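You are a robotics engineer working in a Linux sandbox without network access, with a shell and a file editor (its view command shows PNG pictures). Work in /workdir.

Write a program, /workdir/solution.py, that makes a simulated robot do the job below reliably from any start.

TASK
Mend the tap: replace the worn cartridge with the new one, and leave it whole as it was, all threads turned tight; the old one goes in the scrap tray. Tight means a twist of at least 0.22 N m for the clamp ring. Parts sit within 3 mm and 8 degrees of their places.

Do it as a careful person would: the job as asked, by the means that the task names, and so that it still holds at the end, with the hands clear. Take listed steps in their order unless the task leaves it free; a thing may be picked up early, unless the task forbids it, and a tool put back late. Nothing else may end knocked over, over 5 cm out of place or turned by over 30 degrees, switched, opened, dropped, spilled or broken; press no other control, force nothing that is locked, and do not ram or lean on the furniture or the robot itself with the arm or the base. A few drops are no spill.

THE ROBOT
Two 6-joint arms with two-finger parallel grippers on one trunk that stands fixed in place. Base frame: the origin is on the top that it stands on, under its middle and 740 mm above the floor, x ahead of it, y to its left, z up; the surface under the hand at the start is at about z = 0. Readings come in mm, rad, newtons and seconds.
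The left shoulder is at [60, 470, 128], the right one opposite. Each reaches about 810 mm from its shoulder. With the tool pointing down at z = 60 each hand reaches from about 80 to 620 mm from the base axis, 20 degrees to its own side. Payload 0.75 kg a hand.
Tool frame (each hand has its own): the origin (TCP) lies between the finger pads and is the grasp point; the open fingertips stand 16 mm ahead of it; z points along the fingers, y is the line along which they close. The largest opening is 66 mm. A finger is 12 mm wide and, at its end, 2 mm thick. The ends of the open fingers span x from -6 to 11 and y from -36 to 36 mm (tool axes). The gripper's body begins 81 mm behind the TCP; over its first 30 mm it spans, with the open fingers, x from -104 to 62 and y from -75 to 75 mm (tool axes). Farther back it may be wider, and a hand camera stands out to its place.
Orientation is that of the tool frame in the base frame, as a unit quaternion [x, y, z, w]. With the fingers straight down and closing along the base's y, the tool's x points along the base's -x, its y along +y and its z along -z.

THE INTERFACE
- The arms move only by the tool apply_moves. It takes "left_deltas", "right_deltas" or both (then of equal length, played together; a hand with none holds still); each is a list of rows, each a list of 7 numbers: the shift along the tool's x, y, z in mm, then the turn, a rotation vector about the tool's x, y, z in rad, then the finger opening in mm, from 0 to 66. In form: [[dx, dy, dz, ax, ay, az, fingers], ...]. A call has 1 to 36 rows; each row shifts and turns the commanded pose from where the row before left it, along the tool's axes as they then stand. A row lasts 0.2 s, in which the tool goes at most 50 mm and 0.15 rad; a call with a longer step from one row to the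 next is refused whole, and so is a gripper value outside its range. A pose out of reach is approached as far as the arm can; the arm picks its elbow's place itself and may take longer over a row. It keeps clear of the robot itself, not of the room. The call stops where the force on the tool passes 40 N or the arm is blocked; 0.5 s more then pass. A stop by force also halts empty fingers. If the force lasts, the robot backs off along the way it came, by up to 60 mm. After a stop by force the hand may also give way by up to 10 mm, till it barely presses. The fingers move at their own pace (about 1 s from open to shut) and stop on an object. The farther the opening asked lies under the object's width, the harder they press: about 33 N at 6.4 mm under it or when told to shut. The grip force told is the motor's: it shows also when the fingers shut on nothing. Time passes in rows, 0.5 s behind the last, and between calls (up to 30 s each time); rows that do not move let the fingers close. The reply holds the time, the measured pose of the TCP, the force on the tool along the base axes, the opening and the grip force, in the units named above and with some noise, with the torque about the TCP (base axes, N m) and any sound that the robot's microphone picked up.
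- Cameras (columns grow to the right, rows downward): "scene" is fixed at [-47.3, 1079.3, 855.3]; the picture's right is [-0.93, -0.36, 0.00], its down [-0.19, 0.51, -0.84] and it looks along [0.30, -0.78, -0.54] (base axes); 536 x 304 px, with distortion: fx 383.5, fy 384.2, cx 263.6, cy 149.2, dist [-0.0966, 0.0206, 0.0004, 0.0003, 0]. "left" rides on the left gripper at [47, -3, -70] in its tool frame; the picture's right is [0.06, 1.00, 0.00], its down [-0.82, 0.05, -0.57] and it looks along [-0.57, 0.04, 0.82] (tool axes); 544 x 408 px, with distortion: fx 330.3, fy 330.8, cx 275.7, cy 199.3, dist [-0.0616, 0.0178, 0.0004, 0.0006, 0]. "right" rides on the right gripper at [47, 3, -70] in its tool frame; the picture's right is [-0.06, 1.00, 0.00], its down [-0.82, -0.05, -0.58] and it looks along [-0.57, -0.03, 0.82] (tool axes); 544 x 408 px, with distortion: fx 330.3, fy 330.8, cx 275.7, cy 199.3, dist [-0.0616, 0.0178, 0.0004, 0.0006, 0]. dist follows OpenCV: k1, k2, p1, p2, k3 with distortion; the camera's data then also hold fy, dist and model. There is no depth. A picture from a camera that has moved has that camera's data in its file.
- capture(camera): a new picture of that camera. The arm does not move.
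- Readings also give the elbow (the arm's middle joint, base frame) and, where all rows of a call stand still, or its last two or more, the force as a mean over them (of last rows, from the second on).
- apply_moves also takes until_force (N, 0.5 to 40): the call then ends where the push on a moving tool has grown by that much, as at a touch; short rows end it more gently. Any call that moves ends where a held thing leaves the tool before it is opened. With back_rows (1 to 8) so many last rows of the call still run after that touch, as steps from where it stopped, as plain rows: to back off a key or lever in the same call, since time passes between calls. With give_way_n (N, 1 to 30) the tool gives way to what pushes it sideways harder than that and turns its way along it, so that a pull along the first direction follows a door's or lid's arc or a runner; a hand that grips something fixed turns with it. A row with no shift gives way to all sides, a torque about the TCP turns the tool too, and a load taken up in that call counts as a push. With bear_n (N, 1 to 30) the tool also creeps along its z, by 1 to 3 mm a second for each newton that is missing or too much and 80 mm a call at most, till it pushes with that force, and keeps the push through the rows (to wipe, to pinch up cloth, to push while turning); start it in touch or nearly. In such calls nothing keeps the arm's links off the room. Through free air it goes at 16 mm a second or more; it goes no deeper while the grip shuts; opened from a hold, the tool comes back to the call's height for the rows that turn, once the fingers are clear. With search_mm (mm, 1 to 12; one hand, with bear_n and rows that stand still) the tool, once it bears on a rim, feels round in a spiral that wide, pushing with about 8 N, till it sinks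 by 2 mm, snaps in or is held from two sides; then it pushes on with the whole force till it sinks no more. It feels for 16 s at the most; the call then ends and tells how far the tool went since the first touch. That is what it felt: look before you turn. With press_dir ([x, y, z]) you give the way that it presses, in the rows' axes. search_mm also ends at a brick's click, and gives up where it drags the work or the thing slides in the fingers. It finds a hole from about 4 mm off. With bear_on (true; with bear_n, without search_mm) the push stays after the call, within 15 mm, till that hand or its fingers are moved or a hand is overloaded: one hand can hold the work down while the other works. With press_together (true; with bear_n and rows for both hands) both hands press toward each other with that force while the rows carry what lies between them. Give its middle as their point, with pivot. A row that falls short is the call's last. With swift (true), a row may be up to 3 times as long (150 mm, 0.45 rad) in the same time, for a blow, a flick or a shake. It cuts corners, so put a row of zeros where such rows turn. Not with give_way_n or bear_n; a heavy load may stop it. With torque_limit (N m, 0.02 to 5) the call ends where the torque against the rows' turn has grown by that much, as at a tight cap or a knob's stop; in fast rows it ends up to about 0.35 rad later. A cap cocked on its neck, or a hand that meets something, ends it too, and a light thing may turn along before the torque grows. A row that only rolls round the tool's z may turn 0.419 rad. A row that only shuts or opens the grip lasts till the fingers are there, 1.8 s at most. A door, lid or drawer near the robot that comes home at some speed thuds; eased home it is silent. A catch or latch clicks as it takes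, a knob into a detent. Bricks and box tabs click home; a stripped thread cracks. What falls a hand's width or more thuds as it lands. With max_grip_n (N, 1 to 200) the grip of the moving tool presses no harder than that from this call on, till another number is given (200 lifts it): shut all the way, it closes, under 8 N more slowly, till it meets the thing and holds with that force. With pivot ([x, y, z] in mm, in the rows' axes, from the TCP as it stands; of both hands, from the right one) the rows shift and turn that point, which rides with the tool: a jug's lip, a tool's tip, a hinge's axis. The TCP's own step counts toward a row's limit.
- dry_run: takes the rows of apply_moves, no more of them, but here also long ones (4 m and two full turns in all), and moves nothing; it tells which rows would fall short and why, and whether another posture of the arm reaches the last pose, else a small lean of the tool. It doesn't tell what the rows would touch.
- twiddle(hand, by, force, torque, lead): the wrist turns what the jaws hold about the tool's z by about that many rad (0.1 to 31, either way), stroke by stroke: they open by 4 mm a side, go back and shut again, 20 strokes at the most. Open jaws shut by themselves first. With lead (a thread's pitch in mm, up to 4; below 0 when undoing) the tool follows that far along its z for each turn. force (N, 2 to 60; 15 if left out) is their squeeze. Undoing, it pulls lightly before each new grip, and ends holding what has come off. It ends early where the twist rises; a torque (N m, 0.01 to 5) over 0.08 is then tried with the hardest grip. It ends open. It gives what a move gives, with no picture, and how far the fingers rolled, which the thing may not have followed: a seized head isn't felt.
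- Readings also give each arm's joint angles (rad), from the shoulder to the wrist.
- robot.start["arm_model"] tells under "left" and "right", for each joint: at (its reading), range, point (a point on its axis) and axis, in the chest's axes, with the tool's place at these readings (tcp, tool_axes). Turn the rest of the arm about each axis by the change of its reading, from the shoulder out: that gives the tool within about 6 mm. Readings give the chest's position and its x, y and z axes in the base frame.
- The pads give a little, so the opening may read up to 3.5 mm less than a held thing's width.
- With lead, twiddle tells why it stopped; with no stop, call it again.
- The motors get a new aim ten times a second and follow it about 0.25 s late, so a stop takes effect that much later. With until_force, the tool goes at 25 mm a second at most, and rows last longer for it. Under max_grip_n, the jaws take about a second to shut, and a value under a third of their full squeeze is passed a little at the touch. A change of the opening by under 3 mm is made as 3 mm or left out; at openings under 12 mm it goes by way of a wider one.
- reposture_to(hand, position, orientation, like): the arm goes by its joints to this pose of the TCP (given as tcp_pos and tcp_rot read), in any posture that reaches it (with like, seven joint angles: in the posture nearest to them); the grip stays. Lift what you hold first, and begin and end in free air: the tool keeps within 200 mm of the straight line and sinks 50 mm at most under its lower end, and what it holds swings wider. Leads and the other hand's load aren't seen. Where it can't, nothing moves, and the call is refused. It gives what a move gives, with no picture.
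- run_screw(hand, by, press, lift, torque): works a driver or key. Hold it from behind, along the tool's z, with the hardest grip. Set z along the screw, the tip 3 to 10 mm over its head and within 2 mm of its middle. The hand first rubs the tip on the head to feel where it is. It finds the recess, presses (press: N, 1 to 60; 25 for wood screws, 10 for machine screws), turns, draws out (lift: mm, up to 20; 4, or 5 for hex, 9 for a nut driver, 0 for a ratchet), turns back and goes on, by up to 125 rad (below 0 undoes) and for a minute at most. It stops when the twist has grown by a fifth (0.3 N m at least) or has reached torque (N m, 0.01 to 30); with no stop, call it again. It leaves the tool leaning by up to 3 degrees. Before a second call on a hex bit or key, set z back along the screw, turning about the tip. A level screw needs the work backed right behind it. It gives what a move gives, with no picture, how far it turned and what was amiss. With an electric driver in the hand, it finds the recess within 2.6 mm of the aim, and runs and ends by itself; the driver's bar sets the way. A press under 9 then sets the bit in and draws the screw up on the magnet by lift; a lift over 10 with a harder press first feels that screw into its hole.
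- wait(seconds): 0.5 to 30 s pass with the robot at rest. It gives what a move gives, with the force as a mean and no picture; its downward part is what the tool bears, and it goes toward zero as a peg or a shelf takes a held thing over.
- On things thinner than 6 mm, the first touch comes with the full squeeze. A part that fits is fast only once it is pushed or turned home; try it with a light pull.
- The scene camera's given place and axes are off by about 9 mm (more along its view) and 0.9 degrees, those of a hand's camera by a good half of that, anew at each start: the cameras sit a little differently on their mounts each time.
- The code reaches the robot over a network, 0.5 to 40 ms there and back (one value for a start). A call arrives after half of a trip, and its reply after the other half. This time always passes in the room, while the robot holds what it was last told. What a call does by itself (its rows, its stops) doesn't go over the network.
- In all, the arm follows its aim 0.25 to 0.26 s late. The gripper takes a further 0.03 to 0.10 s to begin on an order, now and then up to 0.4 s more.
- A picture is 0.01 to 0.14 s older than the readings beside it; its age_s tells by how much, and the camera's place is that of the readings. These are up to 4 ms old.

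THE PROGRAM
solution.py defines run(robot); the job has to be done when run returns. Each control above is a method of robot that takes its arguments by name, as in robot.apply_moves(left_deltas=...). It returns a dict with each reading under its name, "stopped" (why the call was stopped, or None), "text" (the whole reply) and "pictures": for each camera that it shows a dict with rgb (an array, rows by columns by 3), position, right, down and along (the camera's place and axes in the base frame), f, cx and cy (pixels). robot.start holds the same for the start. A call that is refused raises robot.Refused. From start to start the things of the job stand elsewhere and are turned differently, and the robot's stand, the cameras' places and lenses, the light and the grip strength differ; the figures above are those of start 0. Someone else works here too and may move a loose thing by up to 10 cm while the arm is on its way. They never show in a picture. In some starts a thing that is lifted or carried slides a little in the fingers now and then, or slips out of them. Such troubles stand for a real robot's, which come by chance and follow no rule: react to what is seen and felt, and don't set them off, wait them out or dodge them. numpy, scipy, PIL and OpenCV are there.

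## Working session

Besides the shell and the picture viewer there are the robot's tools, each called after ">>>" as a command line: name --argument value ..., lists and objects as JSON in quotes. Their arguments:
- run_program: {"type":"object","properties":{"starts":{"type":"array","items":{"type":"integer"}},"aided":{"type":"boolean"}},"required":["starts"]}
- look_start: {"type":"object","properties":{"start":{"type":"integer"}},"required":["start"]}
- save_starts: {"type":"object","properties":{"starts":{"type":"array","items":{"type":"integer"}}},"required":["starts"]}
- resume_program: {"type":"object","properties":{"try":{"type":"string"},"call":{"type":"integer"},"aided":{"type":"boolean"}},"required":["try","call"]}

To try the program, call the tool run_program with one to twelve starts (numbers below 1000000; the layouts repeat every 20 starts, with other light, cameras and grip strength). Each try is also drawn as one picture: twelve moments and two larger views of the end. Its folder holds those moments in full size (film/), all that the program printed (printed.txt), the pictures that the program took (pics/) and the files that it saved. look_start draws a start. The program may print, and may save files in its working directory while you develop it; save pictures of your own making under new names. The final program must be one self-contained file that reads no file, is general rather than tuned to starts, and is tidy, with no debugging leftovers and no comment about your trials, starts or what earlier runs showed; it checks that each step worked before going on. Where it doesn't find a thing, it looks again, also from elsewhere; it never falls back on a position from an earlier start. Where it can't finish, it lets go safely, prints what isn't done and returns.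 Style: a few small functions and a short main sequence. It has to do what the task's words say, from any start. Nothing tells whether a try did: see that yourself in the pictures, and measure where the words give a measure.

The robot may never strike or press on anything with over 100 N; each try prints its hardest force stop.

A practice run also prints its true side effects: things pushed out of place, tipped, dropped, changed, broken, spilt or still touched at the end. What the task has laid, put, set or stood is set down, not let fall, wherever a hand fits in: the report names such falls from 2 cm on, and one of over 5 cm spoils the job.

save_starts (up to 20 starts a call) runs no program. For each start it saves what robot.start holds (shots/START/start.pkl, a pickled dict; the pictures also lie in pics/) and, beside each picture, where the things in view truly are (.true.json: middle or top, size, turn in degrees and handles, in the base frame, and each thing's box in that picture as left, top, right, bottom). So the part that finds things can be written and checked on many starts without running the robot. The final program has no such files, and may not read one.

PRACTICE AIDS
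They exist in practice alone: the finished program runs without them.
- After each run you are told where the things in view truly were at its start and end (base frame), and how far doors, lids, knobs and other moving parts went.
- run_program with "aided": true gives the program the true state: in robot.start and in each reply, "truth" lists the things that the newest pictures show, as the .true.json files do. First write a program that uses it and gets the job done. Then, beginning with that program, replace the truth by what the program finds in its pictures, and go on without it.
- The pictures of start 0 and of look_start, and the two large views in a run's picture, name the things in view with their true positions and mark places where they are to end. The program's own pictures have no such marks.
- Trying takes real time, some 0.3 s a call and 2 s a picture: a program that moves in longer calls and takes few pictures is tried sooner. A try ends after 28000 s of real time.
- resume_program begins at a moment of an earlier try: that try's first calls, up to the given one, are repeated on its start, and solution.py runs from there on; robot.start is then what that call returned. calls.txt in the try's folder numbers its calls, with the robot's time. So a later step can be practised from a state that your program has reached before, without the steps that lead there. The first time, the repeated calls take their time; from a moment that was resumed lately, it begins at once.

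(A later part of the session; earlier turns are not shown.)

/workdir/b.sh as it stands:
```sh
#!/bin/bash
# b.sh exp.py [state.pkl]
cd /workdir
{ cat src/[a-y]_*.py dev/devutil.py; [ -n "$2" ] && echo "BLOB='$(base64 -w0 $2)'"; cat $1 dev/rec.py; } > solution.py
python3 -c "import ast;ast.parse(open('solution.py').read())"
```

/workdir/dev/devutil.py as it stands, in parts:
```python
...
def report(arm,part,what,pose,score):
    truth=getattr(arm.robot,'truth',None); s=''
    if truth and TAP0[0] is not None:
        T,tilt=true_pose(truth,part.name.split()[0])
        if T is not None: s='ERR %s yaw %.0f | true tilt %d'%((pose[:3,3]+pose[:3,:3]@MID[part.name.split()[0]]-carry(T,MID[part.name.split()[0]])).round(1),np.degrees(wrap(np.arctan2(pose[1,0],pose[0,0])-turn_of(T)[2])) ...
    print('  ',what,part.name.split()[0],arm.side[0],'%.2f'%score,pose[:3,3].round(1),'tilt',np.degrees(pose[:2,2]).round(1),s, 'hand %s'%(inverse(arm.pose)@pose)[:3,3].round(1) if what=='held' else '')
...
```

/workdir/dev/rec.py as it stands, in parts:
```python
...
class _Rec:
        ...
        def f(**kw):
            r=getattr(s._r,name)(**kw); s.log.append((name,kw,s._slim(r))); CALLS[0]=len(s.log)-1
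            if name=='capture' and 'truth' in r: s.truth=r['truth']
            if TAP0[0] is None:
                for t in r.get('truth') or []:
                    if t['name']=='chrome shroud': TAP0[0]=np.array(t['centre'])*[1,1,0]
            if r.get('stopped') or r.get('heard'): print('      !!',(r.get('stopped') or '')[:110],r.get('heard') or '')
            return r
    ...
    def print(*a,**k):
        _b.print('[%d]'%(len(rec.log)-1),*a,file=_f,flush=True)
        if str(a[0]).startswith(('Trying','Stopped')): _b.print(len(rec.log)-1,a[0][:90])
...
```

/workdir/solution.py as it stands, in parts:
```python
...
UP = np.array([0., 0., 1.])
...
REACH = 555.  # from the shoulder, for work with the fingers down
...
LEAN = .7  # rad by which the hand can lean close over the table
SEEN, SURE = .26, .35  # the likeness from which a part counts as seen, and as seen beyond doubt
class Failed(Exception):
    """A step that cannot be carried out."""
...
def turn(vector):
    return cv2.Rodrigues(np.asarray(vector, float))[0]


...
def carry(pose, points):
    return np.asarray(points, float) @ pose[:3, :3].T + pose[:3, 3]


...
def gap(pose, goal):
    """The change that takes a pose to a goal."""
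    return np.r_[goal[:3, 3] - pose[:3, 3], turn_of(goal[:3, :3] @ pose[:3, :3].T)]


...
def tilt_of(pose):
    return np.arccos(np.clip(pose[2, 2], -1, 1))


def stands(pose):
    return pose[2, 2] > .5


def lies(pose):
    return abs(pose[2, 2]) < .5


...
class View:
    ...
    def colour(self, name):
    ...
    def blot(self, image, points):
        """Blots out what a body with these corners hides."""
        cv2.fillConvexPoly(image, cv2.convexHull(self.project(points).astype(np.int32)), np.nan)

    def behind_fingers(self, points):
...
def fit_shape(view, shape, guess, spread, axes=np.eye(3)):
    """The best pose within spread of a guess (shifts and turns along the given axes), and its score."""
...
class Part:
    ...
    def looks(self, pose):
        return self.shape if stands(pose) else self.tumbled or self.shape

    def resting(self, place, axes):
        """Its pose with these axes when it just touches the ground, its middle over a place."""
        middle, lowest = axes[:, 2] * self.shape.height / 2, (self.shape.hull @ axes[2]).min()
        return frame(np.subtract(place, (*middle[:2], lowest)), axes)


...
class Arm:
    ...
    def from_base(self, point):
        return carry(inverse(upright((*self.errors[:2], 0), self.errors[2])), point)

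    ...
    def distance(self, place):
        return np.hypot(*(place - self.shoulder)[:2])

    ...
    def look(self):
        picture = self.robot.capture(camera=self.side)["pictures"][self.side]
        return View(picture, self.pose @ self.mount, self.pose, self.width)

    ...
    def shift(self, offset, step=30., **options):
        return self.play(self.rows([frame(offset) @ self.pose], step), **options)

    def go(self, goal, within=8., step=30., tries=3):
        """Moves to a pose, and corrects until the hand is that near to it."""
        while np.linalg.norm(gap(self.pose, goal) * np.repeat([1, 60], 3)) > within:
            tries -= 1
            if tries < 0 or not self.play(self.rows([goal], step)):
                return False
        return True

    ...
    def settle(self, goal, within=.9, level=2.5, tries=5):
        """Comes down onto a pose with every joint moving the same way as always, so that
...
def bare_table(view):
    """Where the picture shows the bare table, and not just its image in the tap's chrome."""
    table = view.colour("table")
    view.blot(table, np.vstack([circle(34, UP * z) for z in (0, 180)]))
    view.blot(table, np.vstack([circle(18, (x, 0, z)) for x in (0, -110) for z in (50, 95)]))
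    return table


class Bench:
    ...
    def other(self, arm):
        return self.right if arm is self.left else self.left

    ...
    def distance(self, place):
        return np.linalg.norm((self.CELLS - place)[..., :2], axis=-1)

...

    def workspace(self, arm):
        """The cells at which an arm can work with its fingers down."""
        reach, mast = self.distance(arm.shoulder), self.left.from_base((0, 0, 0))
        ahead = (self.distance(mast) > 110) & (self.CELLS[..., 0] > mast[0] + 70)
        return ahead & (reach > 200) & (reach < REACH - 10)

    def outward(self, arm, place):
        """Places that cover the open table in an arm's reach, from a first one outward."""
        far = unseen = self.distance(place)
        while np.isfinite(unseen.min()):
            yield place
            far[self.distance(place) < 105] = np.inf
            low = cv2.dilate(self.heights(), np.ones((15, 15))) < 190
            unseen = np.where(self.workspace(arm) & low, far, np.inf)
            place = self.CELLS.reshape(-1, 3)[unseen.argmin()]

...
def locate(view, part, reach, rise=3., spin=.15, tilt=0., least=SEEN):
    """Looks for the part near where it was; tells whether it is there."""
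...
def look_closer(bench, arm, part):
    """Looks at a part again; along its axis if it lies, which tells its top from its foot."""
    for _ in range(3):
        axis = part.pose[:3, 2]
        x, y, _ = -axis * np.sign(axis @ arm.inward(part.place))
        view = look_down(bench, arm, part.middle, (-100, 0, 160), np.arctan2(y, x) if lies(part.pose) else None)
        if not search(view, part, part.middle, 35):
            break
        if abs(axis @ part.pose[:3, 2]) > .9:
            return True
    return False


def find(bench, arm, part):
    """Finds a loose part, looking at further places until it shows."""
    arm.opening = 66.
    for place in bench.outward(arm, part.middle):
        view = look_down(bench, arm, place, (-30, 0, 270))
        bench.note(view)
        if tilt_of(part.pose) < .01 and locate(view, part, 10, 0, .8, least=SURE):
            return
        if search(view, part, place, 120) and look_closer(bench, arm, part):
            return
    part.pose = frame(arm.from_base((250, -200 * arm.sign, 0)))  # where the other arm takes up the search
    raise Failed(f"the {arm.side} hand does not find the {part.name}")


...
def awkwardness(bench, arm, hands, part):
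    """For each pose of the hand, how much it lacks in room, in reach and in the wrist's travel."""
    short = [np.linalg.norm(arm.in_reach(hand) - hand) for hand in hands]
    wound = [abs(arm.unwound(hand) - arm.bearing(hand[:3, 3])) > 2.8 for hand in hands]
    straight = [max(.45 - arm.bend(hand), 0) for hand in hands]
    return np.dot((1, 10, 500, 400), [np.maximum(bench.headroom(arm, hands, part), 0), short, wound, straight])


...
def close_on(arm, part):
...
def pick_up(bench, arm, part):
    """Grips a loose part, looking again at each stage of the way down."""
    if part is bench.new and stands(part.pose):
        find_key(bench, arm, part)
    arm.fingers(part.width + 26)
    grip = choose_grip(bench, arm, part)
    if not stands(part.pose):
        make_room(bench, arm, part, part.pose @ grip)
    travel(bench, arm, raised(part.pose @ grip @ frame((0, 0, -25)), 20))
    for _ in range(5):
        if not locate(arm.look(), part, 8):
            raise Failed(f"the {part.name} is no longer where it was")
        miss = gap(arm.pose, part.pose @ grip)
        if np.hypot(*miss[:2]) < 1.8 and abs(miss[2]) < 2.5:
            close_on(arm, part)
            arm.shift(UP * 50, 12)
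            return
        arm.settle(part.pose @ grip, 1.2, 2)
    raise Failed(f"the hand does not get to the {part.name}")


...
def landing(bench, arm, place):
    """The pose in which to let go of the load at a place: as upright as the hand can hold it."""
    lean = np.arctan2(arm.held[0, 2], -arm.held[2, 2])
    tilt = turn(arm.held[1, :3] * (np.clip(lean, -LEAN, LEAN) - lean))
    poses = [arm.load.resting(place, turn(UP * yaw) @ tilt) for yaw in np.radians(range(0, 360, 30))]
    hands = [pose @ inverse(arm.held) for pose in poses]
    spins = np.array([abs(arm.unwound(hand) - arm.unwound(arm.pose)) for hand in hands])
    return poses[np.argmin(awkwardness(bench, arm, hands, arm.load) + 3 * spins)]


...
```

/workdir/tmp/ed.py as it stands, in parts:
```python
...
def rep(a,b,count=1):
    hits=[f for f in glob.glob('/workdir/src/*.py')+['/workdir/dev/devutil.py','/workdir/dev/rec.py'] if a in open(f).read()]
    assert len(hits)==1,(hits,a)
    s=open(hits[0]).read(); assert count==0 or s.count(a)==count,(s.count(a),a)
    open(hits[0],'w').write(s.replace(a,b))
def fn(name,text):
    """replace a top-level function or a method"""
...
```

```bash
cd /workdir && cat src/d_parts.py src/e_arm.py
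```

```text
# ------------------------------------------------------------------- parts

def circle(radius, middle, count=36):
    angles = np.linspace(0, 2 * np.pi, count + 1)
    return np.c_[np.cos(angles), np.sin(angles), 0 * angles] * radius / np.cos(np.pi / count) + middle


def path(corners, step=2.5):
    corners = np.array(corners, float)
    sides = [np.linspace(a, b, int(np.linalg.norm(b - a) / step) + 1, endpoint=False)
             for a, b in zip(corners, corners[1:])]
    return np.vstack(sides + [corners[-1:]])


def prism(back, front, half, low, high):
    """The top and the upright edges of a block."""
    top = np.array([(back, -half, high), (front, -half, high), (front, half, high), (back, half, high)])
    return [path(top[[0, 1, 2, 3, 0]])] + [path([corner, (*corner[:2], low)]) for corner in top if low < high]


class Shape:
    """A part's looks: a turned profile (radius, height), further edges, and coloured spots."""

    def __init__(self, profile, rims, lines, spots):
        self.profile, self.round = np.array(profile, float), not lines
        lines = [circle(r, (0, 0, z), int(12 + 1.5 * r)) for r, z in rims] + lines
        self.points = np.vstack([(line[1:] + line[:-1]) / 2 for line in lines])
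        self.tangents = unit(np.vstack([np.diff(line, axis=0) for line in lines]))
        self.spots = {name: np.array(points, float) for name, points in spots.items()}
        self.radius, self.height = self.profile.max(0)
        self.walls = np.array([(r, z) for (r, low), (upper, high) in zip(profile, profile[1:])
                               if r == upper > 5 for z in np.arange(low + 2, high, 3)])
        self.hull = np.vstack([self.points] + [circle(r, 0) for r in np.arange(self.radius, 0, -8)])

    def in_sight(self, view, pose, points):
        eye = carry(inverse(pose), view.pose[:3, 3])
        rays = points + np.geomspace(.4, 70, 24)[:, None, None] * unit(eye - points)
        limit = np.interp(rays[..., 2], self.profile[:, 1], self.profile[:, 0], 0, 0)
        covered = (np.hypot(rays[..., 0], rays[..., 1]) < limit - .1).any(0)
        return ~covered & ~view.behind_fingers(carry(pose, points))

    def outline(self, view, pose):
        """The edge points that show at a pose, and their tangents."""
        eye = carry(inverse(pose), view.pose[:3, 3])
        radii, heights = self.walls.T
        off = np.arccos(np.minimum(1, radii / (np.hypot(*eye[:2]) + 1e-6)))
        flanks = np.vstack([np.c_[radii * np.cos(angles), radii * np.sin(angles), heights]
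                            for angles in np.arctan2(eye[1], eye[0]) + np.array([-off, off])])
        points = np.vstack([self.points, flanks])
        tangents = np.vstack([self.tangents, [UP] * len(flanks)])
        shown = self.in_sight(view, pose, points) & (abs((unit(eye - points) * tangents).sum(1)) < .97)
        return points[shown], tangents[shown]


def likeness(view, shape, pose, poses, edges, colours):
    """How well each of the poses, which all lie near one pose, explains the picture."""
    def pixels_of(points):
        return view.project(points @ poses[:, :3, :3].transpose(0, 2, 1) + poses[:, None, :3, 3]) @ (1, 1j)

    def values(image, pixels):
        x, y = np.rint(pixels.real).astype(int), np.rint(pixels.imag).astype(int)
        inside = (x >= 0) & (y >= 0) & (x < image.shape[1]) & (y < image.shape[0])
        return image[y * inside, x * inside] * inside

    thin = 1 + len(poses) // 9000
    points, tangents = [array[::thin] for array in shape.outline(view, pose)]
    pixels = pixels_of(points)
    along = (pixels_of(points + .1 * tangents) - pixels) ** 2
    fit = (values(edges, pixels) * along.conj() / (abs(along) + 1e-12)).real.sum(1) / (len(points) + 15 / thin)
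    tint = [values(colours[name], pixels_of(spots[np.argsort(spots @ pose[2, :3])[-13:]])).mean(1)
            for name, spots in shape.spots.items()]  # the uppermost spots, as the others mirror the table
    return fit - .6 * np.maximum(.6 - np.array(tint), 0).mean(0)


def fit_shape(view, shape, guess, spread, axes=np.eye(3)):
    """The best pose within spread of a guess (shifts and turns along the given axes), and its score."""
    FITS.append((CALLS[0], shape.tag, guess, spread, axes, view.pose, view.hand, view.width))  #DEV
    random, spread = np.random.default_rng(0), np.array(spread) + 1e-6
    pivot = carry(guess, UP * shape.profile[1, 1])

    def poses_of(shares):
        changes = shares * spread
        turns = Rotation.from_rotvec(changes[:, 3:] @ axes.T).as_matrix()
        poses = np.tile(guess, (len(changes), 1, 1))
        poses[:, :3, :3] = turns @ guess[:3, :3]
        poses[:, :3, 3] = pivot + changes[:, :3] @ axes.T + turns @ (guess[:3, 3] - pivot)
        return poses

    normals = view.normals(carry(guess, shape.points), shape.tangents @ guess[:3, :3].T)[1]
    slope = slopes(lambda x: (view.project(carry(poses_of(x[None])[0], shape.points)) * normals).sum(1),
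                   np.zeros(6), np.ones(6))[1]
    metric = slope.T @ slope / len(slope)  # how far the outline moves, in square pixels
    count = int(np.clip(12 * np.sqrt(np.linalg.det(metric / 4 + np.eye(6))), 1000, 30000))
    best, batches = np.zeros((1, 6)), random.uniform(-1, 1, (1, count, 6))
    for blur, keep, reach in ((2.5, 16, 2), (1.8, 12, 1.2), (1.3, 8, .7), (1, 5, .45), (.8, 3, .3),
                              (.8, 1, .2), (.8, 1, .2)):
        edges, colours = view.edges(blur), {name: view.colour(name) for name in shape.spots}
        scores = np.concatenate([likeness(view, shape, pose, poses_of(batch), edges, colours)
                                 for pose, batch in zip(poses_of(best), batches)])
        ranked = rest = np.vstack(batches)[np.argsort(-scores)]
        best = np.zeros((0, 6))
        while len(rest) and len(best) < keep:
            best, apart = np.vstack([best, rest[0]]), rest - rest[0]
            rest = rest[(apart @ metric * apart).sum(1) > (2 * reach) ** 2]
        scatter = np.linalg.inv(metric / reach ** 2 + 8 * np.eye(6))
        jitter = random.multivariate_normal(np.zeros(6), scatter, (len(best), 200))
        batches = np.clip(best[:, None] + jitter, -1, 1)
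    return poses_of(ranked[:20].mean(0)[None])[0], scores.max()


@dataclass(eq=False)
class Part:
    """A part of the tap. Its heights on the tap are those of its foot."""

    name: str
    shape: Shape
    seat: float  # where it sits
    entry: float  # where it meets the tap on its way down
    grip: float  # the grasp point, above its foot
    width: float  # between the fingers
    proud: float = 0.  # how far above its seat it rests until it is made fast
    clear: float = 172.  # where it is free of the tap
    press: float = 0.  # the opening with which the fingertips press it home
    turns: tuple = tuple(range(-180, 180, 15))  # the hand's yaws, in degrees, at which it can be gripped
    rests: tuple = ((0, 0), (90, 0), (180, 0))  # the tilts and rolls, in degrees, at which it can come to rest
    tumbled: Shape = None  # its looks when it does not stand, whichever side is up
    found: float = SEEN  # the likeness at which a search for it ends

    def __post_init__(self):
        self.pose = frame(UP * self.seat)
        self.shape.tag = (self.tumbled or self.shape).tag = self.name.split()[0]  #DEV

    @property
    def place(self):
        return self.pose[:3, 3]

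    @property
    def middle(self):
        return carry(self.pose, UP * self.shape.height / 2)

    def on_tap(self):
        return np.hypot(*self.place[:2]) < 15 and self.place[2] > 80

    def looks(self, pose):
        return self.shape if stands(pose) else self.tumbled or self.shape

    def resting(self, place, axes):
        """Its pose with these axes when it just touches the ground, its middle over a place."""
        middle, lowest = axes[:, 2] * self.shape.height / 2, (self.shape.hull @ axes[2]).min()
        return frame(np.subtract(place, (*middle[:2], lowest)), axes)


def cup(radius, height, hole, colour):
    profile = [(radius, 0), (radius, height - .8), (radius - .4, height)]
    openings = [(radius - 3, .1)] + 2 * [(hole, height - .1)]
    spots = [circle(17, UP * height, 12)] + [circle(radius - 3, UP * z * height, 20) for z in (.2, .45, .7)]
    return Shape(profile, profile + openings, [], {colour: np.vstack(spots)})


def cartridge(name, colour):
    body = [(15, 0), (15, 35.2), (8.6, 35.3), (8.6, 43.3)]
    stem = (prism(-4.6, 4.6, 4.6, 43.3, 64.9) + prism(-4.6, 4.6, 4.6, 43.3, 43.3)
            + prism(-3.4, 3.4, 3.4, 66.5, 66.5))
    key = prism(-18, -14.7, 3.5, 0, 29)[:2] + [path([(-18, 3.5, 0), (-18, 3.5, 29)])]
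    spots = {colour: np.vstack([circle(12, UP * z, 8) for z in (8, 35)])}
    standing = Shape(body + [(4.6, 43.4), (4.6, 64.9), (3.4, 66.5)], body[1::2], stem + key, spots)
    tumbled = Shape(body + [(5.3, 43.4), (5.3, 66)], body + [(15, 3.5), (15, 5.5), (5.3, 66)], [],
                    {colour: np.vstack([circle(11, UP * z, 12) for z in (12, 20, 28)])})
    return Part(name, standing, seat=92, entry=110, grip=64, width=8, clear=128,
                turns=(0, 90, -90, 180), rests=((0, 0), (90, 0)), tumbled=tumbled)


def lever():
    profile = [(22, 0), (22, 23.7), (20, 26.1)]
    dots = [circle(2.5, (-8, y, 26.1), 10) for y in (-6, 6)]
    handle = path([(-22, -11.8, 22.7), (-81.7, -7.8, 35.2), (-81.7, 7.8, 35.2), (-22, 11.8, 22.7)], 3)
    standing = Shape(profile, profile[1:], dots + [handle],
                     {"chrome": circle(16, UP * 26, 8), "red": [(-8, 6, 26)]})
    tumbled = Shape(profile, profile + [(11.2, 0), (22, 17.5), (22, 19.7)], [handle, handle - UP * 6.6],
                    {"chrome": circle(16, UP * 6, 24)})
    return Part("lever", standing, seat=140.5, entry=159, grip=24.5, width=42, press=20, found=SURE,
                turns=(0, 20, -20, 40, -40), rests=((0, 0), (90, 100), (90, -100), (174.5, 0)), tumbled=tumbled)


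# -------------------------------------------------------------------- arms

class Arm:
    """One arm, moved by where its hand truly is rather than by where it is read."""

    JOINTS = (0, 1, 3, 4, 5, 6)
    BACK_OFF = np.array([.016, -.065, -.03, -.034, .03, .034])
    # Unknown errors: the tap's x, y and yaw, the table's height, six joint offsets.
    SPREAD = np.array([500, 500, 3, 2, .002, .02, .02, .05, .05, .05])

    def __init__(self, robot, side):
        self.robot, self.side, self.sign = robot, side, 1 if side == "left" else -1
        self.model = robot.start["arm_model"][side]
        self.chest = np.array(robot.start["chest position"])
        self.errors = np.zeros(len(self.SPREAD))
        self.sightings = []
        self.opening, self.load, self.held, self.sounds = 66., None, None, ""
        self.read(robot.start)
        self.mount = inverse(self.reading) @ camera_pose(robot.start["pictures"][side])

    def read(self, reply):
        def value(name):
            return np.array(reply[f"{self.side}_{name}"], float)
        self.reading = frame(value("tcp_pos"), Rotation.from_quat(value("tcp_rot")).as_matrix())
        self.angles, self.force = value("joint angles"), value("contact_force")
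        self.torque, self.width, self.squeeze = value("ft_torque"), float(value("width")), value("gripper_force")
        self.reply, self.sounds = reply, self.sounds + str(reply.get("heard") or "")

    def send(self, rows, **options):
        options[f"{self.side}_deltas"] = np.array(rows, float).tolist()
        try:
            self.read(self.robot.apply_moves(**options))
        except self.robot.Refused as refusal:
            raise Failed(f"a move was refused ({refusal})") from refusal
        if self.load and not self.holds(self.load):
            raise Failed(f"the {self.load.name} is slipping from the fingers")

    def chain(self, angles):
        pose = np.eye(4)
        for j, angle in zip(self.JOINTS, angles):
            axes = turn(np.array(self.model["axis"][j]) * (angle - self.model["at"][j]))
            point = self.chest + self.model["point"][j]
            pose = pose @ frame(point - axes @ point, axes)
        return pose

    def correction(self, angles, errors):
        """Takes a pose as it is read to the true pose in the tap's frame."""
        angles = angles[list(self.JOINTS)]
        tap = upright((errors[0], errors[1], errors[3]), errors[2])
        return inverse(tap) @ self.chain(angles + errors[4:]) @ inverse(self.chain(angles))

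    @property
    def pose(self):
        return self.correction(self.angles, self.errors) @ self.reading

    @property
    def place(self):
        return self.pose[:3, 3]

    def from_base(self, point):
        return carry(inverse(upright((*self.errors[:2], 0), self.errors[2])), point)

    @property
    def shoulder(self):
        return self.from_base(self.chest + self.model["point"][1])

    def bearing(self, place):
        return np.arctan2(*(place - self.shoulder)[1::-1])

    def unwound(self, pose):
        """The hand's yaw at a pose, counted the way round that the wrist can turn."""
        bearing = self.bearing(pose[:3, 3])
        return bearing + wrap(np.arctan2(-pose[0, 1], pose[1, 1]) - bearing)

    def distance(self, place):
        return np.hypot(*(place - self.shoulder)[:2])

    def inward(self, place):
        return unit((self.shoulder - place) * (1, 1, 0))

    def holds(self, part):
        return abs(self.width - part.width) < 4 and self.squeeze > 12

    def holds_squarely(self):
        return tilt_of(self.held) > np.pi - .2

    def wrist(self, pose):
        """Where the wrist is at a pose, counted from the shoulder."""
        return carry(pose, (0, 0, -200)) - self.shoulder

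    def in_reach(self, pose):
        """The pose, drawn toward the shoulder as far as the arm's length asks."""
        *out, height = self.wrist(pose)
        return frame(-unit([*out, 0]) * max(0, np.hypot(*out) - np.sqrt(598 ** 2 - height ** 2))) @ pose

    def bend(self, pose):
        """How far the wrist is bent down or sideways at a pose; it locks when it gets straight."""
        wrist = self.wrist(pose)
        side = unit(np.cross(UP, wrist))
        below = turn(side * (np.pi / 2 + np.arccos(min(np.linalg.norm(wrist) / 605, 1)))) @ unit(wrist)
        return np.hypot(max(below @ pose[:3, 2], 0), side @ pose[:3, 2])

    def swing(self, change):
        """The step, in the tool's axes, that a change of the joint angles makes."""
        angles = self.angles[list(self.JOINTS)]
        return inverse(self.reading) @ self.chain(angles + change) @ inverse(self.chain(angles)) @ self.reading

    def unlock(self):
        """Lifts a wrist that has got straight or flipped over, and bends it back down."""
        roll, bend = self.angles[4:6]
        if bend < .15 or abs(roll) > 2.2:
            lift, fold = np.array([0, -.3, -.25, 0, 0, 0]), np.array([0, -.1, -.1, -roll, 1.4 - bend, roll])
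            changes = [*np.linspace(0, lift, 12), *np.linspace(lift, lift + fold, 24)]
            self.play(self.rows([self.pose @ self.swing(change) for change in changes], 45))

    def look(self):
        picture = self.robot.capture(camera=self.side)["pictures"][self.side]
        View.arm = self  #DEV
        return View(picture, self.pose @ self.mount, self.pose, self.width)

    def learn(self, view, doubt):
        """Refits the arm's errors to all sightings of the plate, this one included."""
        camera, angles = self.reading @ self.mount, self.angles
        play = slopes(lambda e: gap(view.pose, self.correction(angles, e) @ camera), self.errors,
                      np.r_[.2, .2, 0, .2, np.full(6, .002)])[1]
        weight = np.linalg.inv(np.linalg.cholesky(doubt + play @ play.T))
        self.sightings.append((angles, camera, view.pose, weight))
        self.errors = solve(lambda e: np.concatenate([w @ gap(seen, self.correction(a, e) @ c) / 2
                                                      for a, c, seen, w in self.sightings]),
                            self.errors, self.SPREAD)
        if VERB: print('   learn', self.errors[[0, 1, 3]], np.degrees(self.errors[[2, 4, 5, 6, 7, 8, 9]]), 'left', show(gap(self.pose, view.pose @ inverse(self.mount))))  #DEV

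    def centre_on(self, part):
        """Takes the place where a seated part is seen as that of the tap's axis."""
        self.errors[:2] += (turn(UP * self.errors[2]) @ part.place)[:2]
        part.pose[:2, 3] = 0

    def rows(self, poses, step=30., spin=.14):
        """Rows that take the hand from where it is through the poses."""
        rows, here = [], self.pose
        for pose in poses:
            change = gap(here, pose)
            count = int(np.ceil(max(np.linalg.norm(change[:3]) / step, np.linalg.norm(change[3:]) / spin, 1)))
            for _ in range(count):
                there = nudged(here, change / count)
                row = inverse(here) @ there
                rows.append([*row[:3, 3], *turn_of(row), self.opening])
                here = there
        return rows

    def play(self, rows, **options):
        """Runs the rows; tells whether they ran to their end."""
        for k in range(0, len(rows), 36):
            self.send(rows[k:k + 36], **options)
            if self.reply["stopped"]:
                return False
        return True

    def still(self, count):
        return [[0, 0, 0, 0, 0, 0, self.opening]] * count

    def shift(self, offset, step=30., **options):
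        return self.play(self.rows([frame(offset) @ self.pose], step), **options)

    def go(self, goal, within=8., step=30., tries=3):
        """Moves to a pose, and corrects until the hand is that near to it."""
        while np.linalg.norm(gap(self.pose, goal) * np.repeat([1, 60], 3)) > within:
            tries -= 1
            if tries < 0 or not self.play(self.rows([goal], step)):
                return False
        return True

    def roll_to(self, yaw):
        spin = self.unwound(hand_down(self.place, yaw)) - self.unwound(self.pose)
        count = int(abs(spin) / .35) + 1
        self.play([[0, 0, 0, 0, 0, -spin / count, self.opening]] * count)

    def settle(self, goal, within=.9, level=2.5, tries=5):
        """Comes down onto a pose with every joint moving the same way as always, so that
        friction and play leave the hand at the same spot each time."""
        for k in range(tries):
            aim = nudged(self.pose, gap(self.pose, goal) * (1 if k < 2 else .6))
            above = aim @ self.swing(self.BACK_OFF)
            if not self.play(self.rows([above, above, aim], 12) + self.still(1)):
                raise Failed(f"the {self.side} hand has met something")
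            miss, touching = gap(self.pose, goal), self.force[2] > 10
            aside = max(np.hypot(*miss[:2]), 50 * np.linalg.norm(miss[3:]))
            if touching or aside < within and abs(miss[2]) < level:
                break
        if VERB: print('   settle', k + 1, show(miss))  #DEV

    def wobble_down(self, depth, radius, count=36, twist=0.):
        """Sinks while the wrist sways the fingers in a small circle."""
        start, wrist, poses = self.pose, frame((0, 0, -200)), []
        for k in range(1, count + 1):
            share = min(.4 + .8 * k / count, 1, (count - k) / 4)
            sway = share * radius / 200 * np.array([np.cos(k * .9), np.sin(k * .9), 0])
            poses.append(raised(start, -depth * k / count) @ wrist @ frame(axes=turn(sway)) @ inverse(wrist)
                         @ upright((0, 0, 0), share * twist * np.sin(k * .55)))
        return self.play(self.rows(poses))

    def fingers(self, opening, **options):
        self.opening = float(np.clip(opening, 0, 66))
        self.play(self.still(2), **options)


def aim_camera(arm, eye, target):
    """The tool pose from which the hand's camera looks from eye at target."""
    along = unit(np.subtract(target, eye))
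    right = unit(np.cross(UP, along))
    return frame(eye, np.c_[right, np.cross(along, right), along]) @ inverse(arm.mount)


def sight_plate(arm, search=0):
    """Looks at the plate and corrects the arm by it; gives the view, or None."""
    view = arm.look()
    if search:
        plate = spot_plate(view, search, [0.])[1]
        view.pose = inverse(plate) @ view.pose
    doubt = fit_plate(view, (20, .06) if search else (4, .012))
    if doubt is None:
        return None
    arm.learn(view, doubt)
    return view
```

```bash
cd /workdir && cat dev/devutil.py dev/rec.py dev/v.py dev/drop.py dev/S.py tmp/ed.py d.sh s.sh; cat tmp/mp.py; ls runs | tail -30; ./f.sh; md5sum solution.py
```

```text
np.set_printoptions(precision=2, suppress=True, linewidth=200)
def show(c): return '%s %s'%(c[:3],np.degrees(c[3:6]))
def st(a,tag=''):
    P=a.pose; yaw=np.arctan2(-P[0,1],P[1,1]); t=turn_of(P[:3,:3]@hand_down((0,0,0),yaw)[:3,:3].T)
    extra=[l for l in a.reply['text'].split('\n') if not l.startswith(('left_','right_','chest','time_s','left joints','right joints'))]
    print(tag,a.side[0],'t',a.reply['time_s'],'p',a.place,'tilt',np.degrees(t[:2]),'yaw %.1f'%np.degrees(yaw),'F',a.force,'T',a.torque,'w',a.width,'gf',a.reply[a.side+'_gripper_force'],*[e.replace('the force on the tool changed by as much as was asked','force').replace("; the commanded pose now lies on the row's line, as far along as the tool got",'') for e in extra])
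TAP0=[None]
def tr(robot,*names):
    if robot.truth is None: return
    if TAP0[0] is None: TAP0[0]=np.array([t for t in robot.start['truth'] if t['name']=='chrome shroud'][0]['centre'])*[1,1,0]
    for t in robot.truth:
        if 'centre' in t and (any(n in t['name'] for n in names) or not names): print('   TRUE',t['name'],np.array(t['centre'])-TAP0[0],'yaw',t['yaw'],'tilt',t['tilt'],t['foot_top_z'],t['size'] if not names else '')
def save_state(*arms):
    import pickle
    pickle.dump(([(a.errors,a.mount,a.sightings) for a in arms],TAP0[0]),open('state.pkl','wb'))
def load_state(blob,*arms):
    import pickle,base64
    S,TAP0[0]=pickle.loads(base64.b64decode(blob))
    for a,s in zip(arms,S): a.errors,a.mount,a.sightings=s
VERB=False
MID={'new':(-1.5,0,33.25),'worn':(-1.5,0,33.25),'lever':(-30,0,18),'shroud':(0,0,23),'ring':(0,0,17),'tray':(0,0,12.5)}
def true_pose(truth,name,tap=None):
    for t in truth or []:
        if name in t['name'] and 'centre' in t:
            return upright(np.array(t['centre'])-(TAP0[0] if tap is None else tap),np.radians(t['yaw']+90))@frame(-np.array(MID[name])),t['tilt']
    return None,None
def tp(robot,name):
    P,t=true_pose(robot.truth,name)
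    return 'none' if P is None else '%s yaw %.0f tilt %d'%(P[:3,3].round(1),np.degrees(turn_of(P)[2]),t)
def report(arm,part,what,pose,score):
    truth=getattr(arm.robot,'truth',None); s=''
    if truth and TAP0[0] is not None:
        T,tilt=true_pose(truth,part.name.split()[0])
        if T is not None: s='ERR %s yaw %.0f | true tilt %d'%((pose[:3,3]+pose[:3,:3]@MID[part.name.split()[0]]-carry(T,MID[part.name.split()[0]])).round(1),np.degrees(wrap(np.arctan2(pose[1,0],pose[0,0])-turn_of(T)[2]))*(len(part.turns)<9),tilt)
    print('  ',what,part.name.split()[0],arm.side[0],'%.2f'%score,pose[:3,3].round(1),'tilt',np.degrees(pose[:2,2]).round(1),s, 'hand %s'%(inverse(arm.pose)@pose)[:3,3].round(1) if what=='held' else '')
def keep(bench,steps):
    import pickle
    n=len(bench.left.robot.log)-1+BASE[0]
    pickle.dump(([(a.errors,a.mount,a.sightings) for a in bench.arms],TAP0[0]),open('state.pkl','wb'))
    pickle.dump(dict(arms=[(a.errors,a.mount,a.sightings,a.opening) for a in bench.arms],tap=TAP0[0],poses=[p.pose for p in bench.parts],bare=np.packbits(bench.bare),tray=bench.tray,tc=np.packbits(bench.tray_cells),left=len(steps),n=n),open('keep_%d.pkl'%n,'wb'))
    print('KEEP',n)
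    if len(steps)==9: cv2.imwrite('map.png',np.clip(bench.heights()*.8+30*(bench.heights()>0),0,255).astype(np.uint8)[::-1,::-1]); print('tray',bench.tray,'new',bench.new.pose[:3,3])
TROUBLES=[];BASE=[0];FITS=[];CALLS=[0]
def restore(bench,steps):
    import pickle,base64
    if 'BLOB' not in globals(): return False
    globals()['survey']=lambda b:None
    S=pickle.loads(base64.b64decode(BLOB)); TAP0[0]=S['tap']; BASE[0]=S['n']
    for a,s in zip(bench.arms,S['arms']): a.errors,a.mount,a.sightings,a.opening=s
    for p,q in zip(bench.parts,S['poses']): p.pose=q
    bench.bare=np.unpackbits(S['bare'])[:bench.bare.size].reshape(bench.bare.shape)>0; bench.tray=S['tray']; bench.tray_cells=np.unpackbits(S['tc'])[:bench.bare.size].reshape(bench.bare.shape)>0 if 'tc' in S else bench.distance(bench.tray)<75; del steps[:len(steps)-S['left']]
    return True

# ---- dev recorder ----
import pickle as _pk
class _Rec:
    def __init__(s, robot):
        s._r=robot; s.Refused=robot.Refused; s.start=robot.start; s.log=[('start',{},s._slim(robot.start))]; s.truth=None
    def _slim(s,r):
        r=dict(r); r['pictures']={c:{k:v for k,v in p.items() if k!='rgb'} for c,p in r.get('pictures',{}).items()}; return r
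    def __getattr__(s,name):
        def f(**kw):
            r=getattr(s._r,name)(**kw); s.log.append((name,kw,s._slim(r))); CALLS[0]=len(s.log)-1
            if name=='capture' and 'truth' in r: s.truth=r['truth']
            if TAP0[0] is None:
                for t in r.get('truth') or []:
                    if t['name']=='chrome shroud': TAP0[0]=np.array(t['centre'])*[1,1,0]
            if r.get('stopped') or r.get('heard'): print('      !!',(r.get('stopped') or '')[:110],r.get('heard') or '')
            return r
        return f
_run=run
import builtins as _b
def run(robot):
    global print
    for c in ('left','right'): robot.start.setdefault('pictures',{}).setdefault(c,dict(right=[1,0,0],down=[0,1,0],along=[0,0,1],position=[0,0,0]))
    rec=_Rec(robot)
    _f=open('dev.txt','w')
    def print(*a,**k):
        _b.print('[%d]'%(len(rec.log)-1),*a,file=_f,flush=True)
        if str(a[0]).startswith(('Trying','Stopped')): _b.print(len(rec.log)-1,a[0][:90])
    try: _run(rec)
    finally: _pk.dump(rec.log,open('log.pkl','wb')); _pk.dump((FITS,TAP0[0]),open('fits.pkl','wb'))
VERB=True
VERB=True
DROPS={'lever':1,'shroud':1}
_travel=travel
_rng=[None]
def travel(bench,arm,goal):
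    if _rng[0] is None: _rng[0]=np.random.default_rng(int(abs(arm.errors[0]*1000)))
    r=_rng[0]; n=arm.load.name.split()[0] if arm.load else None
    if n and DROPS.get(n) and arm.holds_squarely() and np.linalg.norm(goal[:2,3]-arm.place[:2])>70 and (r.random()<.5 or np.hypot(*goal[:2,3])<15):
        DROPS[n]-=1
        a,b=sorted([arm.pose,goal],key=lambda p:np.hypot(*p[:2,3]))
        s=r.uniform(.1,.7); p=a[:3,3]+s*(b[:3,3]-a[:3,3]); p[2]=a[2,3]+5
        _travel(bench,arm,frame(p,arm.pose[:3,:3]))
        print('DROP',n,p); load,arm.load=arm.load,None
        arm.fingers(66); arm.load=load; arm.fingers(0)
    _travel(bench,arm,goal)
import glob,sys
sys.path.insert(0,'/workdir/dev')
from data import *
from plot import plot
for f in sorted(glob.glob('/workdir/src/[a-y]_*.py'))+['/workdir/dev/devutil.py']: exec(compile(open(f).read(),f,'exec'))
class FakeRobot:
    def __init__(s,start): s.start=start
def views(run,state='runs/009_start1/state.pkl'):
    log,P=load(run); S,TAP0[0]=pickle.load(open('/workdir/'+state,'rb'))
    start=log[0][2]
    if 'arm_model' not in start: start['arm_model']=pickle.load(open('/workdir/shots/1/start.pkl','rb'))['arm_model']
    for c in ('left','right'): start.setdefault('pictures',{}).setdefault(c,dict(right=[1,0,0],down=[0,1,0],along=[0,0,1],position=[0,0,0]))
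    A={s:Arm(FakeRobot(start),s) for s in('left','right')}
    for a,s in zip(A.values(),S): a.errors,a.mount,a.sightings=s
    out={}
    for p in P:
        a=A[p['cam']]; a.read(p['read']); a.robot.capture=lambda camera:{'pictures':{camera:p}}
        v=a.look(); v.p=p; v.hand=a.pose; v.w=a.width; out[p['call']]=v
    return out
def fits(run):
    log,P=load(run); P={p['call']:p for p in P}; F,tap=pickle.load(open(glob.glob(f'/workdir/runs/{run}')[0]+'/fits.pkl','rb')); out=[]
    for c,n,guess,spread,axes,pose,hand,w in F:
        if c in P and np.ptp([f[5][0,3] for f in F if f[0]==c])==0:
            out.append(dict(run=run,call=c,name=n,guess=guess,spread=spread,axes=axes,p=P[c],args=(pose,hand,w),true=true_pose(P[c]['truth'],n,tap) if tap is not None else (None,None),held=not np.allclose(axes,np.eye(3))))
    return out
def shapes():
    b=Bench(FakeRobot(pickle.load(open('/workdir/shots/1/start.pkl','rb')))); return {p.shape.tag:p.shape for p in b.parts}
import glob
def rep(a,b,count=1):
    hits=[f for f in glob.glob('/workdir/src/*.py')+['/workdir/dev/devutil.py','/workdir/dev/rec.py'] if a in open(f).read()]
    assert len(hits)==1,(hits,a)
    s=open(hits[0]).read(); assert count==0 or s.count(a)==count,(s.count(a),a)
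    open(hits[0],'w').write(s.replace(a,b))
def fn(name,text):
    """replace a top-level function or a method"""
    import re
    for f in glob.glob('/workdir/src/*.py'):
        s=open(f).read(); m=re.search(r'^( *)(def|class) %s[(:]'%name,s,re.M)
        if m:
            e=re.search(r'\n+(?= {0,%d}\S|\Z)'%len(m[1]),s[m.end():]); text=text.strip('\n')
            open(f,'w').write(s[:m.start()]+text+s[m.end()+(e.start() if text else e.end()):]); return
    raise KeyError(name)
#!/bin/bash
cat /workdir/runs/$1*/dev.txt | sed 's/  */ /g; s/\[ /[/g; s/ \]/]/g; s/ T \[[^]]*\]//; s/ gf .*//; s/ t [0-9.]* p / /' | cut -c1-${2:-190}
#!/bin/bash
./d.sh $1 200 | grep -v -E 'wobble|tight|stroke|settle|lower|search \[|KEEP' | sed 's/np.float64//g; s/\([0-9]\.[0-9][0-9]\)[0-9]*/\1/g; s/ yaw -\?0 | true//' | cut -c1-${2:-125}
import sys;sys.path.insert(0,'/workdir/dev')
from data import *
# mp.py cols scale crop run:call,call ...
ims=[];lab=[];crop=list(map(int,sys.argv[3].split(','))) if ',' in sys.argv[3] else None
if os.path.exists('/workdir/tmp/a.png'): os.remove('/workdir/tmp/a.png')
for a in sys.argv[4:]:
    run,calls=a.split(':'); log,P=load(run)
    for c in calls.split(','):
        Q=[p for p in P if p['cam'][0]==c[-1]] if c[-1] in 'lr' else P; c=int(c.rstrip('lr'))
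        p=min(Q,key=lambda p:abs(p['call']-c+.1)); im=p['rgb'][:,:,::-1]
        if crop: im=im[crop[1]:crop[1]+crop[3],crop[0]:crop[0]+crop[2]]
        ims.append(im); lab.append(run.replace('_start','/')+' %d'%p['call'])
mont(ims,'/workdir/tmp/a.png',int(sys.argv[1]),float(sys.argv[2]),lab)
047_start151
047_start152
047_start153
047_start154
047_start155
047_start156
047_start157
047_start158
047_start159
047_start2011
047_start3052
048_start160
048_start161
048_start162
048_start163
048_start164
048_start165
048_start166
048_start3052
049_start3052
050_start3052
051_start167
051_start168
051_start169
051_start170
051_start171
051_start172
051_start173
051_start174
052_start14503
3d9cfeccfb7f6c00ac680ba87f6aa72f  solution.py
```

```bash
cd /workdir && cp -r src tmp/src_052 && cp solution.py tmp/solution_052.py && cd tmp && cat > e53.py <<'EOF'
from ed import *
fn('astray','''
def astray(bench, view, part, pose):
    """How much it counts against a loose part's pose that the fingers would hide it, that another
    part stands there, or that other things than table or tray show around it."""
    body, hull = np.zeros_like(view.red), carry(pose, part.shape.hull)
    view.blot(body, hull)
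    around = cv2.dilate(np.uint8(np.isnan(body)), np.ones((15, 15))) > np.isnan(body)
    ground = (bare_table(view) + view.colour("red"))[around & (view.rgb.max(-1) > 45)] > 0
    taken = any(np.linalg.norm(other.middle - hull.mean(0)) < 25 for other in bench.parts if other is not part)
    return .5 * view.behind_fingers(hull).mean() + .15 * taken + .5 * max(.8 - ground.sum() / (ground.size + 1), 0)
''')
fn('search','''
def search(bench, view, part, place, reach, least):
    """Looks for a loose part around a place, however it stands or lies; tells whether it is there."""
    guesses = [part.resting(place * (1, 1, 0), turn(UP * yaw) @ turn((0, tilt, 0)) @ turn(UP * roll))
               for tilt, roll in np.radians(part.rests) for yaw in np.arange(4) * np.pi / 2]
    fits = [fit_shape(view, part.looks(guess), guess, (reach, reach, 0, 0, 0, .9)) for guess in guesses]
    fits = [(pose, score - astray(bench, view, part, pose)) for pose, score in fits]
    pose, score = max(fits, key=lambda fit: fit[1] - .08 * lies(fit[0]))  # much passes for a lying part
    print('   search', np.array([f[1] for f in fits])); report(view.arm, part, 'search %d' % np.degrees(tilt_of(pose)), pose, score)  #DEV
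    if score > least:
        part.pose = pose
    return score > least
''')
rep('if not search(view, part, part.middle, 35):','if not search(bench, view, part, part.middle, 35, part.found):')
rep('if search(view, part, place, 120) and','if search(bench, view, part, place, 120, part.found - .07) and')
rep('found: float = SEEN  #','found: float = SURE  #')
rep('press=20, found=SURE,','press=20,')
rep('width=8, clear=128,','width=8, clear=128, found=SEEN,')
rep('''    return poses[np.argmin(awkwardness(bench, arm, hands, arm.load) + 3 * spins)]''',
'''    costs = awkwardness(bench, arm, hands, arm.load)
    if abs(lean) > LEAN + .45:  # it may fall back, and the next grip then leans the other way
        costs += np.roll(costs, 6)
    return poses[np.argmin(costs + 3 * spins)]''')
rep('''    for _ in range(5):
        if not locate(arm.look(), part, 8):
            raise Failed(f"the {part.name} is no longer where it was")
        miss = gap(arm.pose, part.pose @ grip)
        if np.hypot(*miss[:2]) < 1.8 and abs(miss[2]) < 2.5:
            close_on(arm, part)
            arm.shift(UP * 50, 12)
            return
        arm.settle(part.pose @ grip, 1.2, 2)
''','''    for within in (1.8, 1.8, 2.3, 2.8, 3.3, 3.8):
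        if not locate(arm.look(), part, 8, least=SEEN if stands(part.pose) else .65 * SEEN):
            raise Failed(f"the {part.name} is no longer where it was")
        miss = gap(arm.pose, part.pose @ grip)
        if np.hypot(*miss[:2]) < within and abs(miss[2]) < within + .7:
            close_on(arm, part)
            arm.shift(UP * 50, 12)
            return
        if stands(part.pose):
            arm.settle(part.pose @ grip, 1.2, 2)
        else:
            arm.go(part.pose @ grip, 1.5, 8)
''')
fn('workspace','''
    def workspace(self, arm, slack=0):
        """The cells at which an arm can work with its fingers down."""
        reach, mast = self.distance(arm.shoulder), self.left.from_base((0, 0, 0))
        ahead = (self.distance(mast) > 110) & (self.CELLS[..., 0] > mast[0] + 70 - 2 * slack)
        return ahead & (reach > 200 - slack) & (reach < REACH - 10)
''')
rep('self.workspace(arm) & low','self.workspace(arm, 30) & low')
EOF
python3 e53.py && cd .. && ./b.sh dev/drop.py && echo ok
```

```text
ok
```

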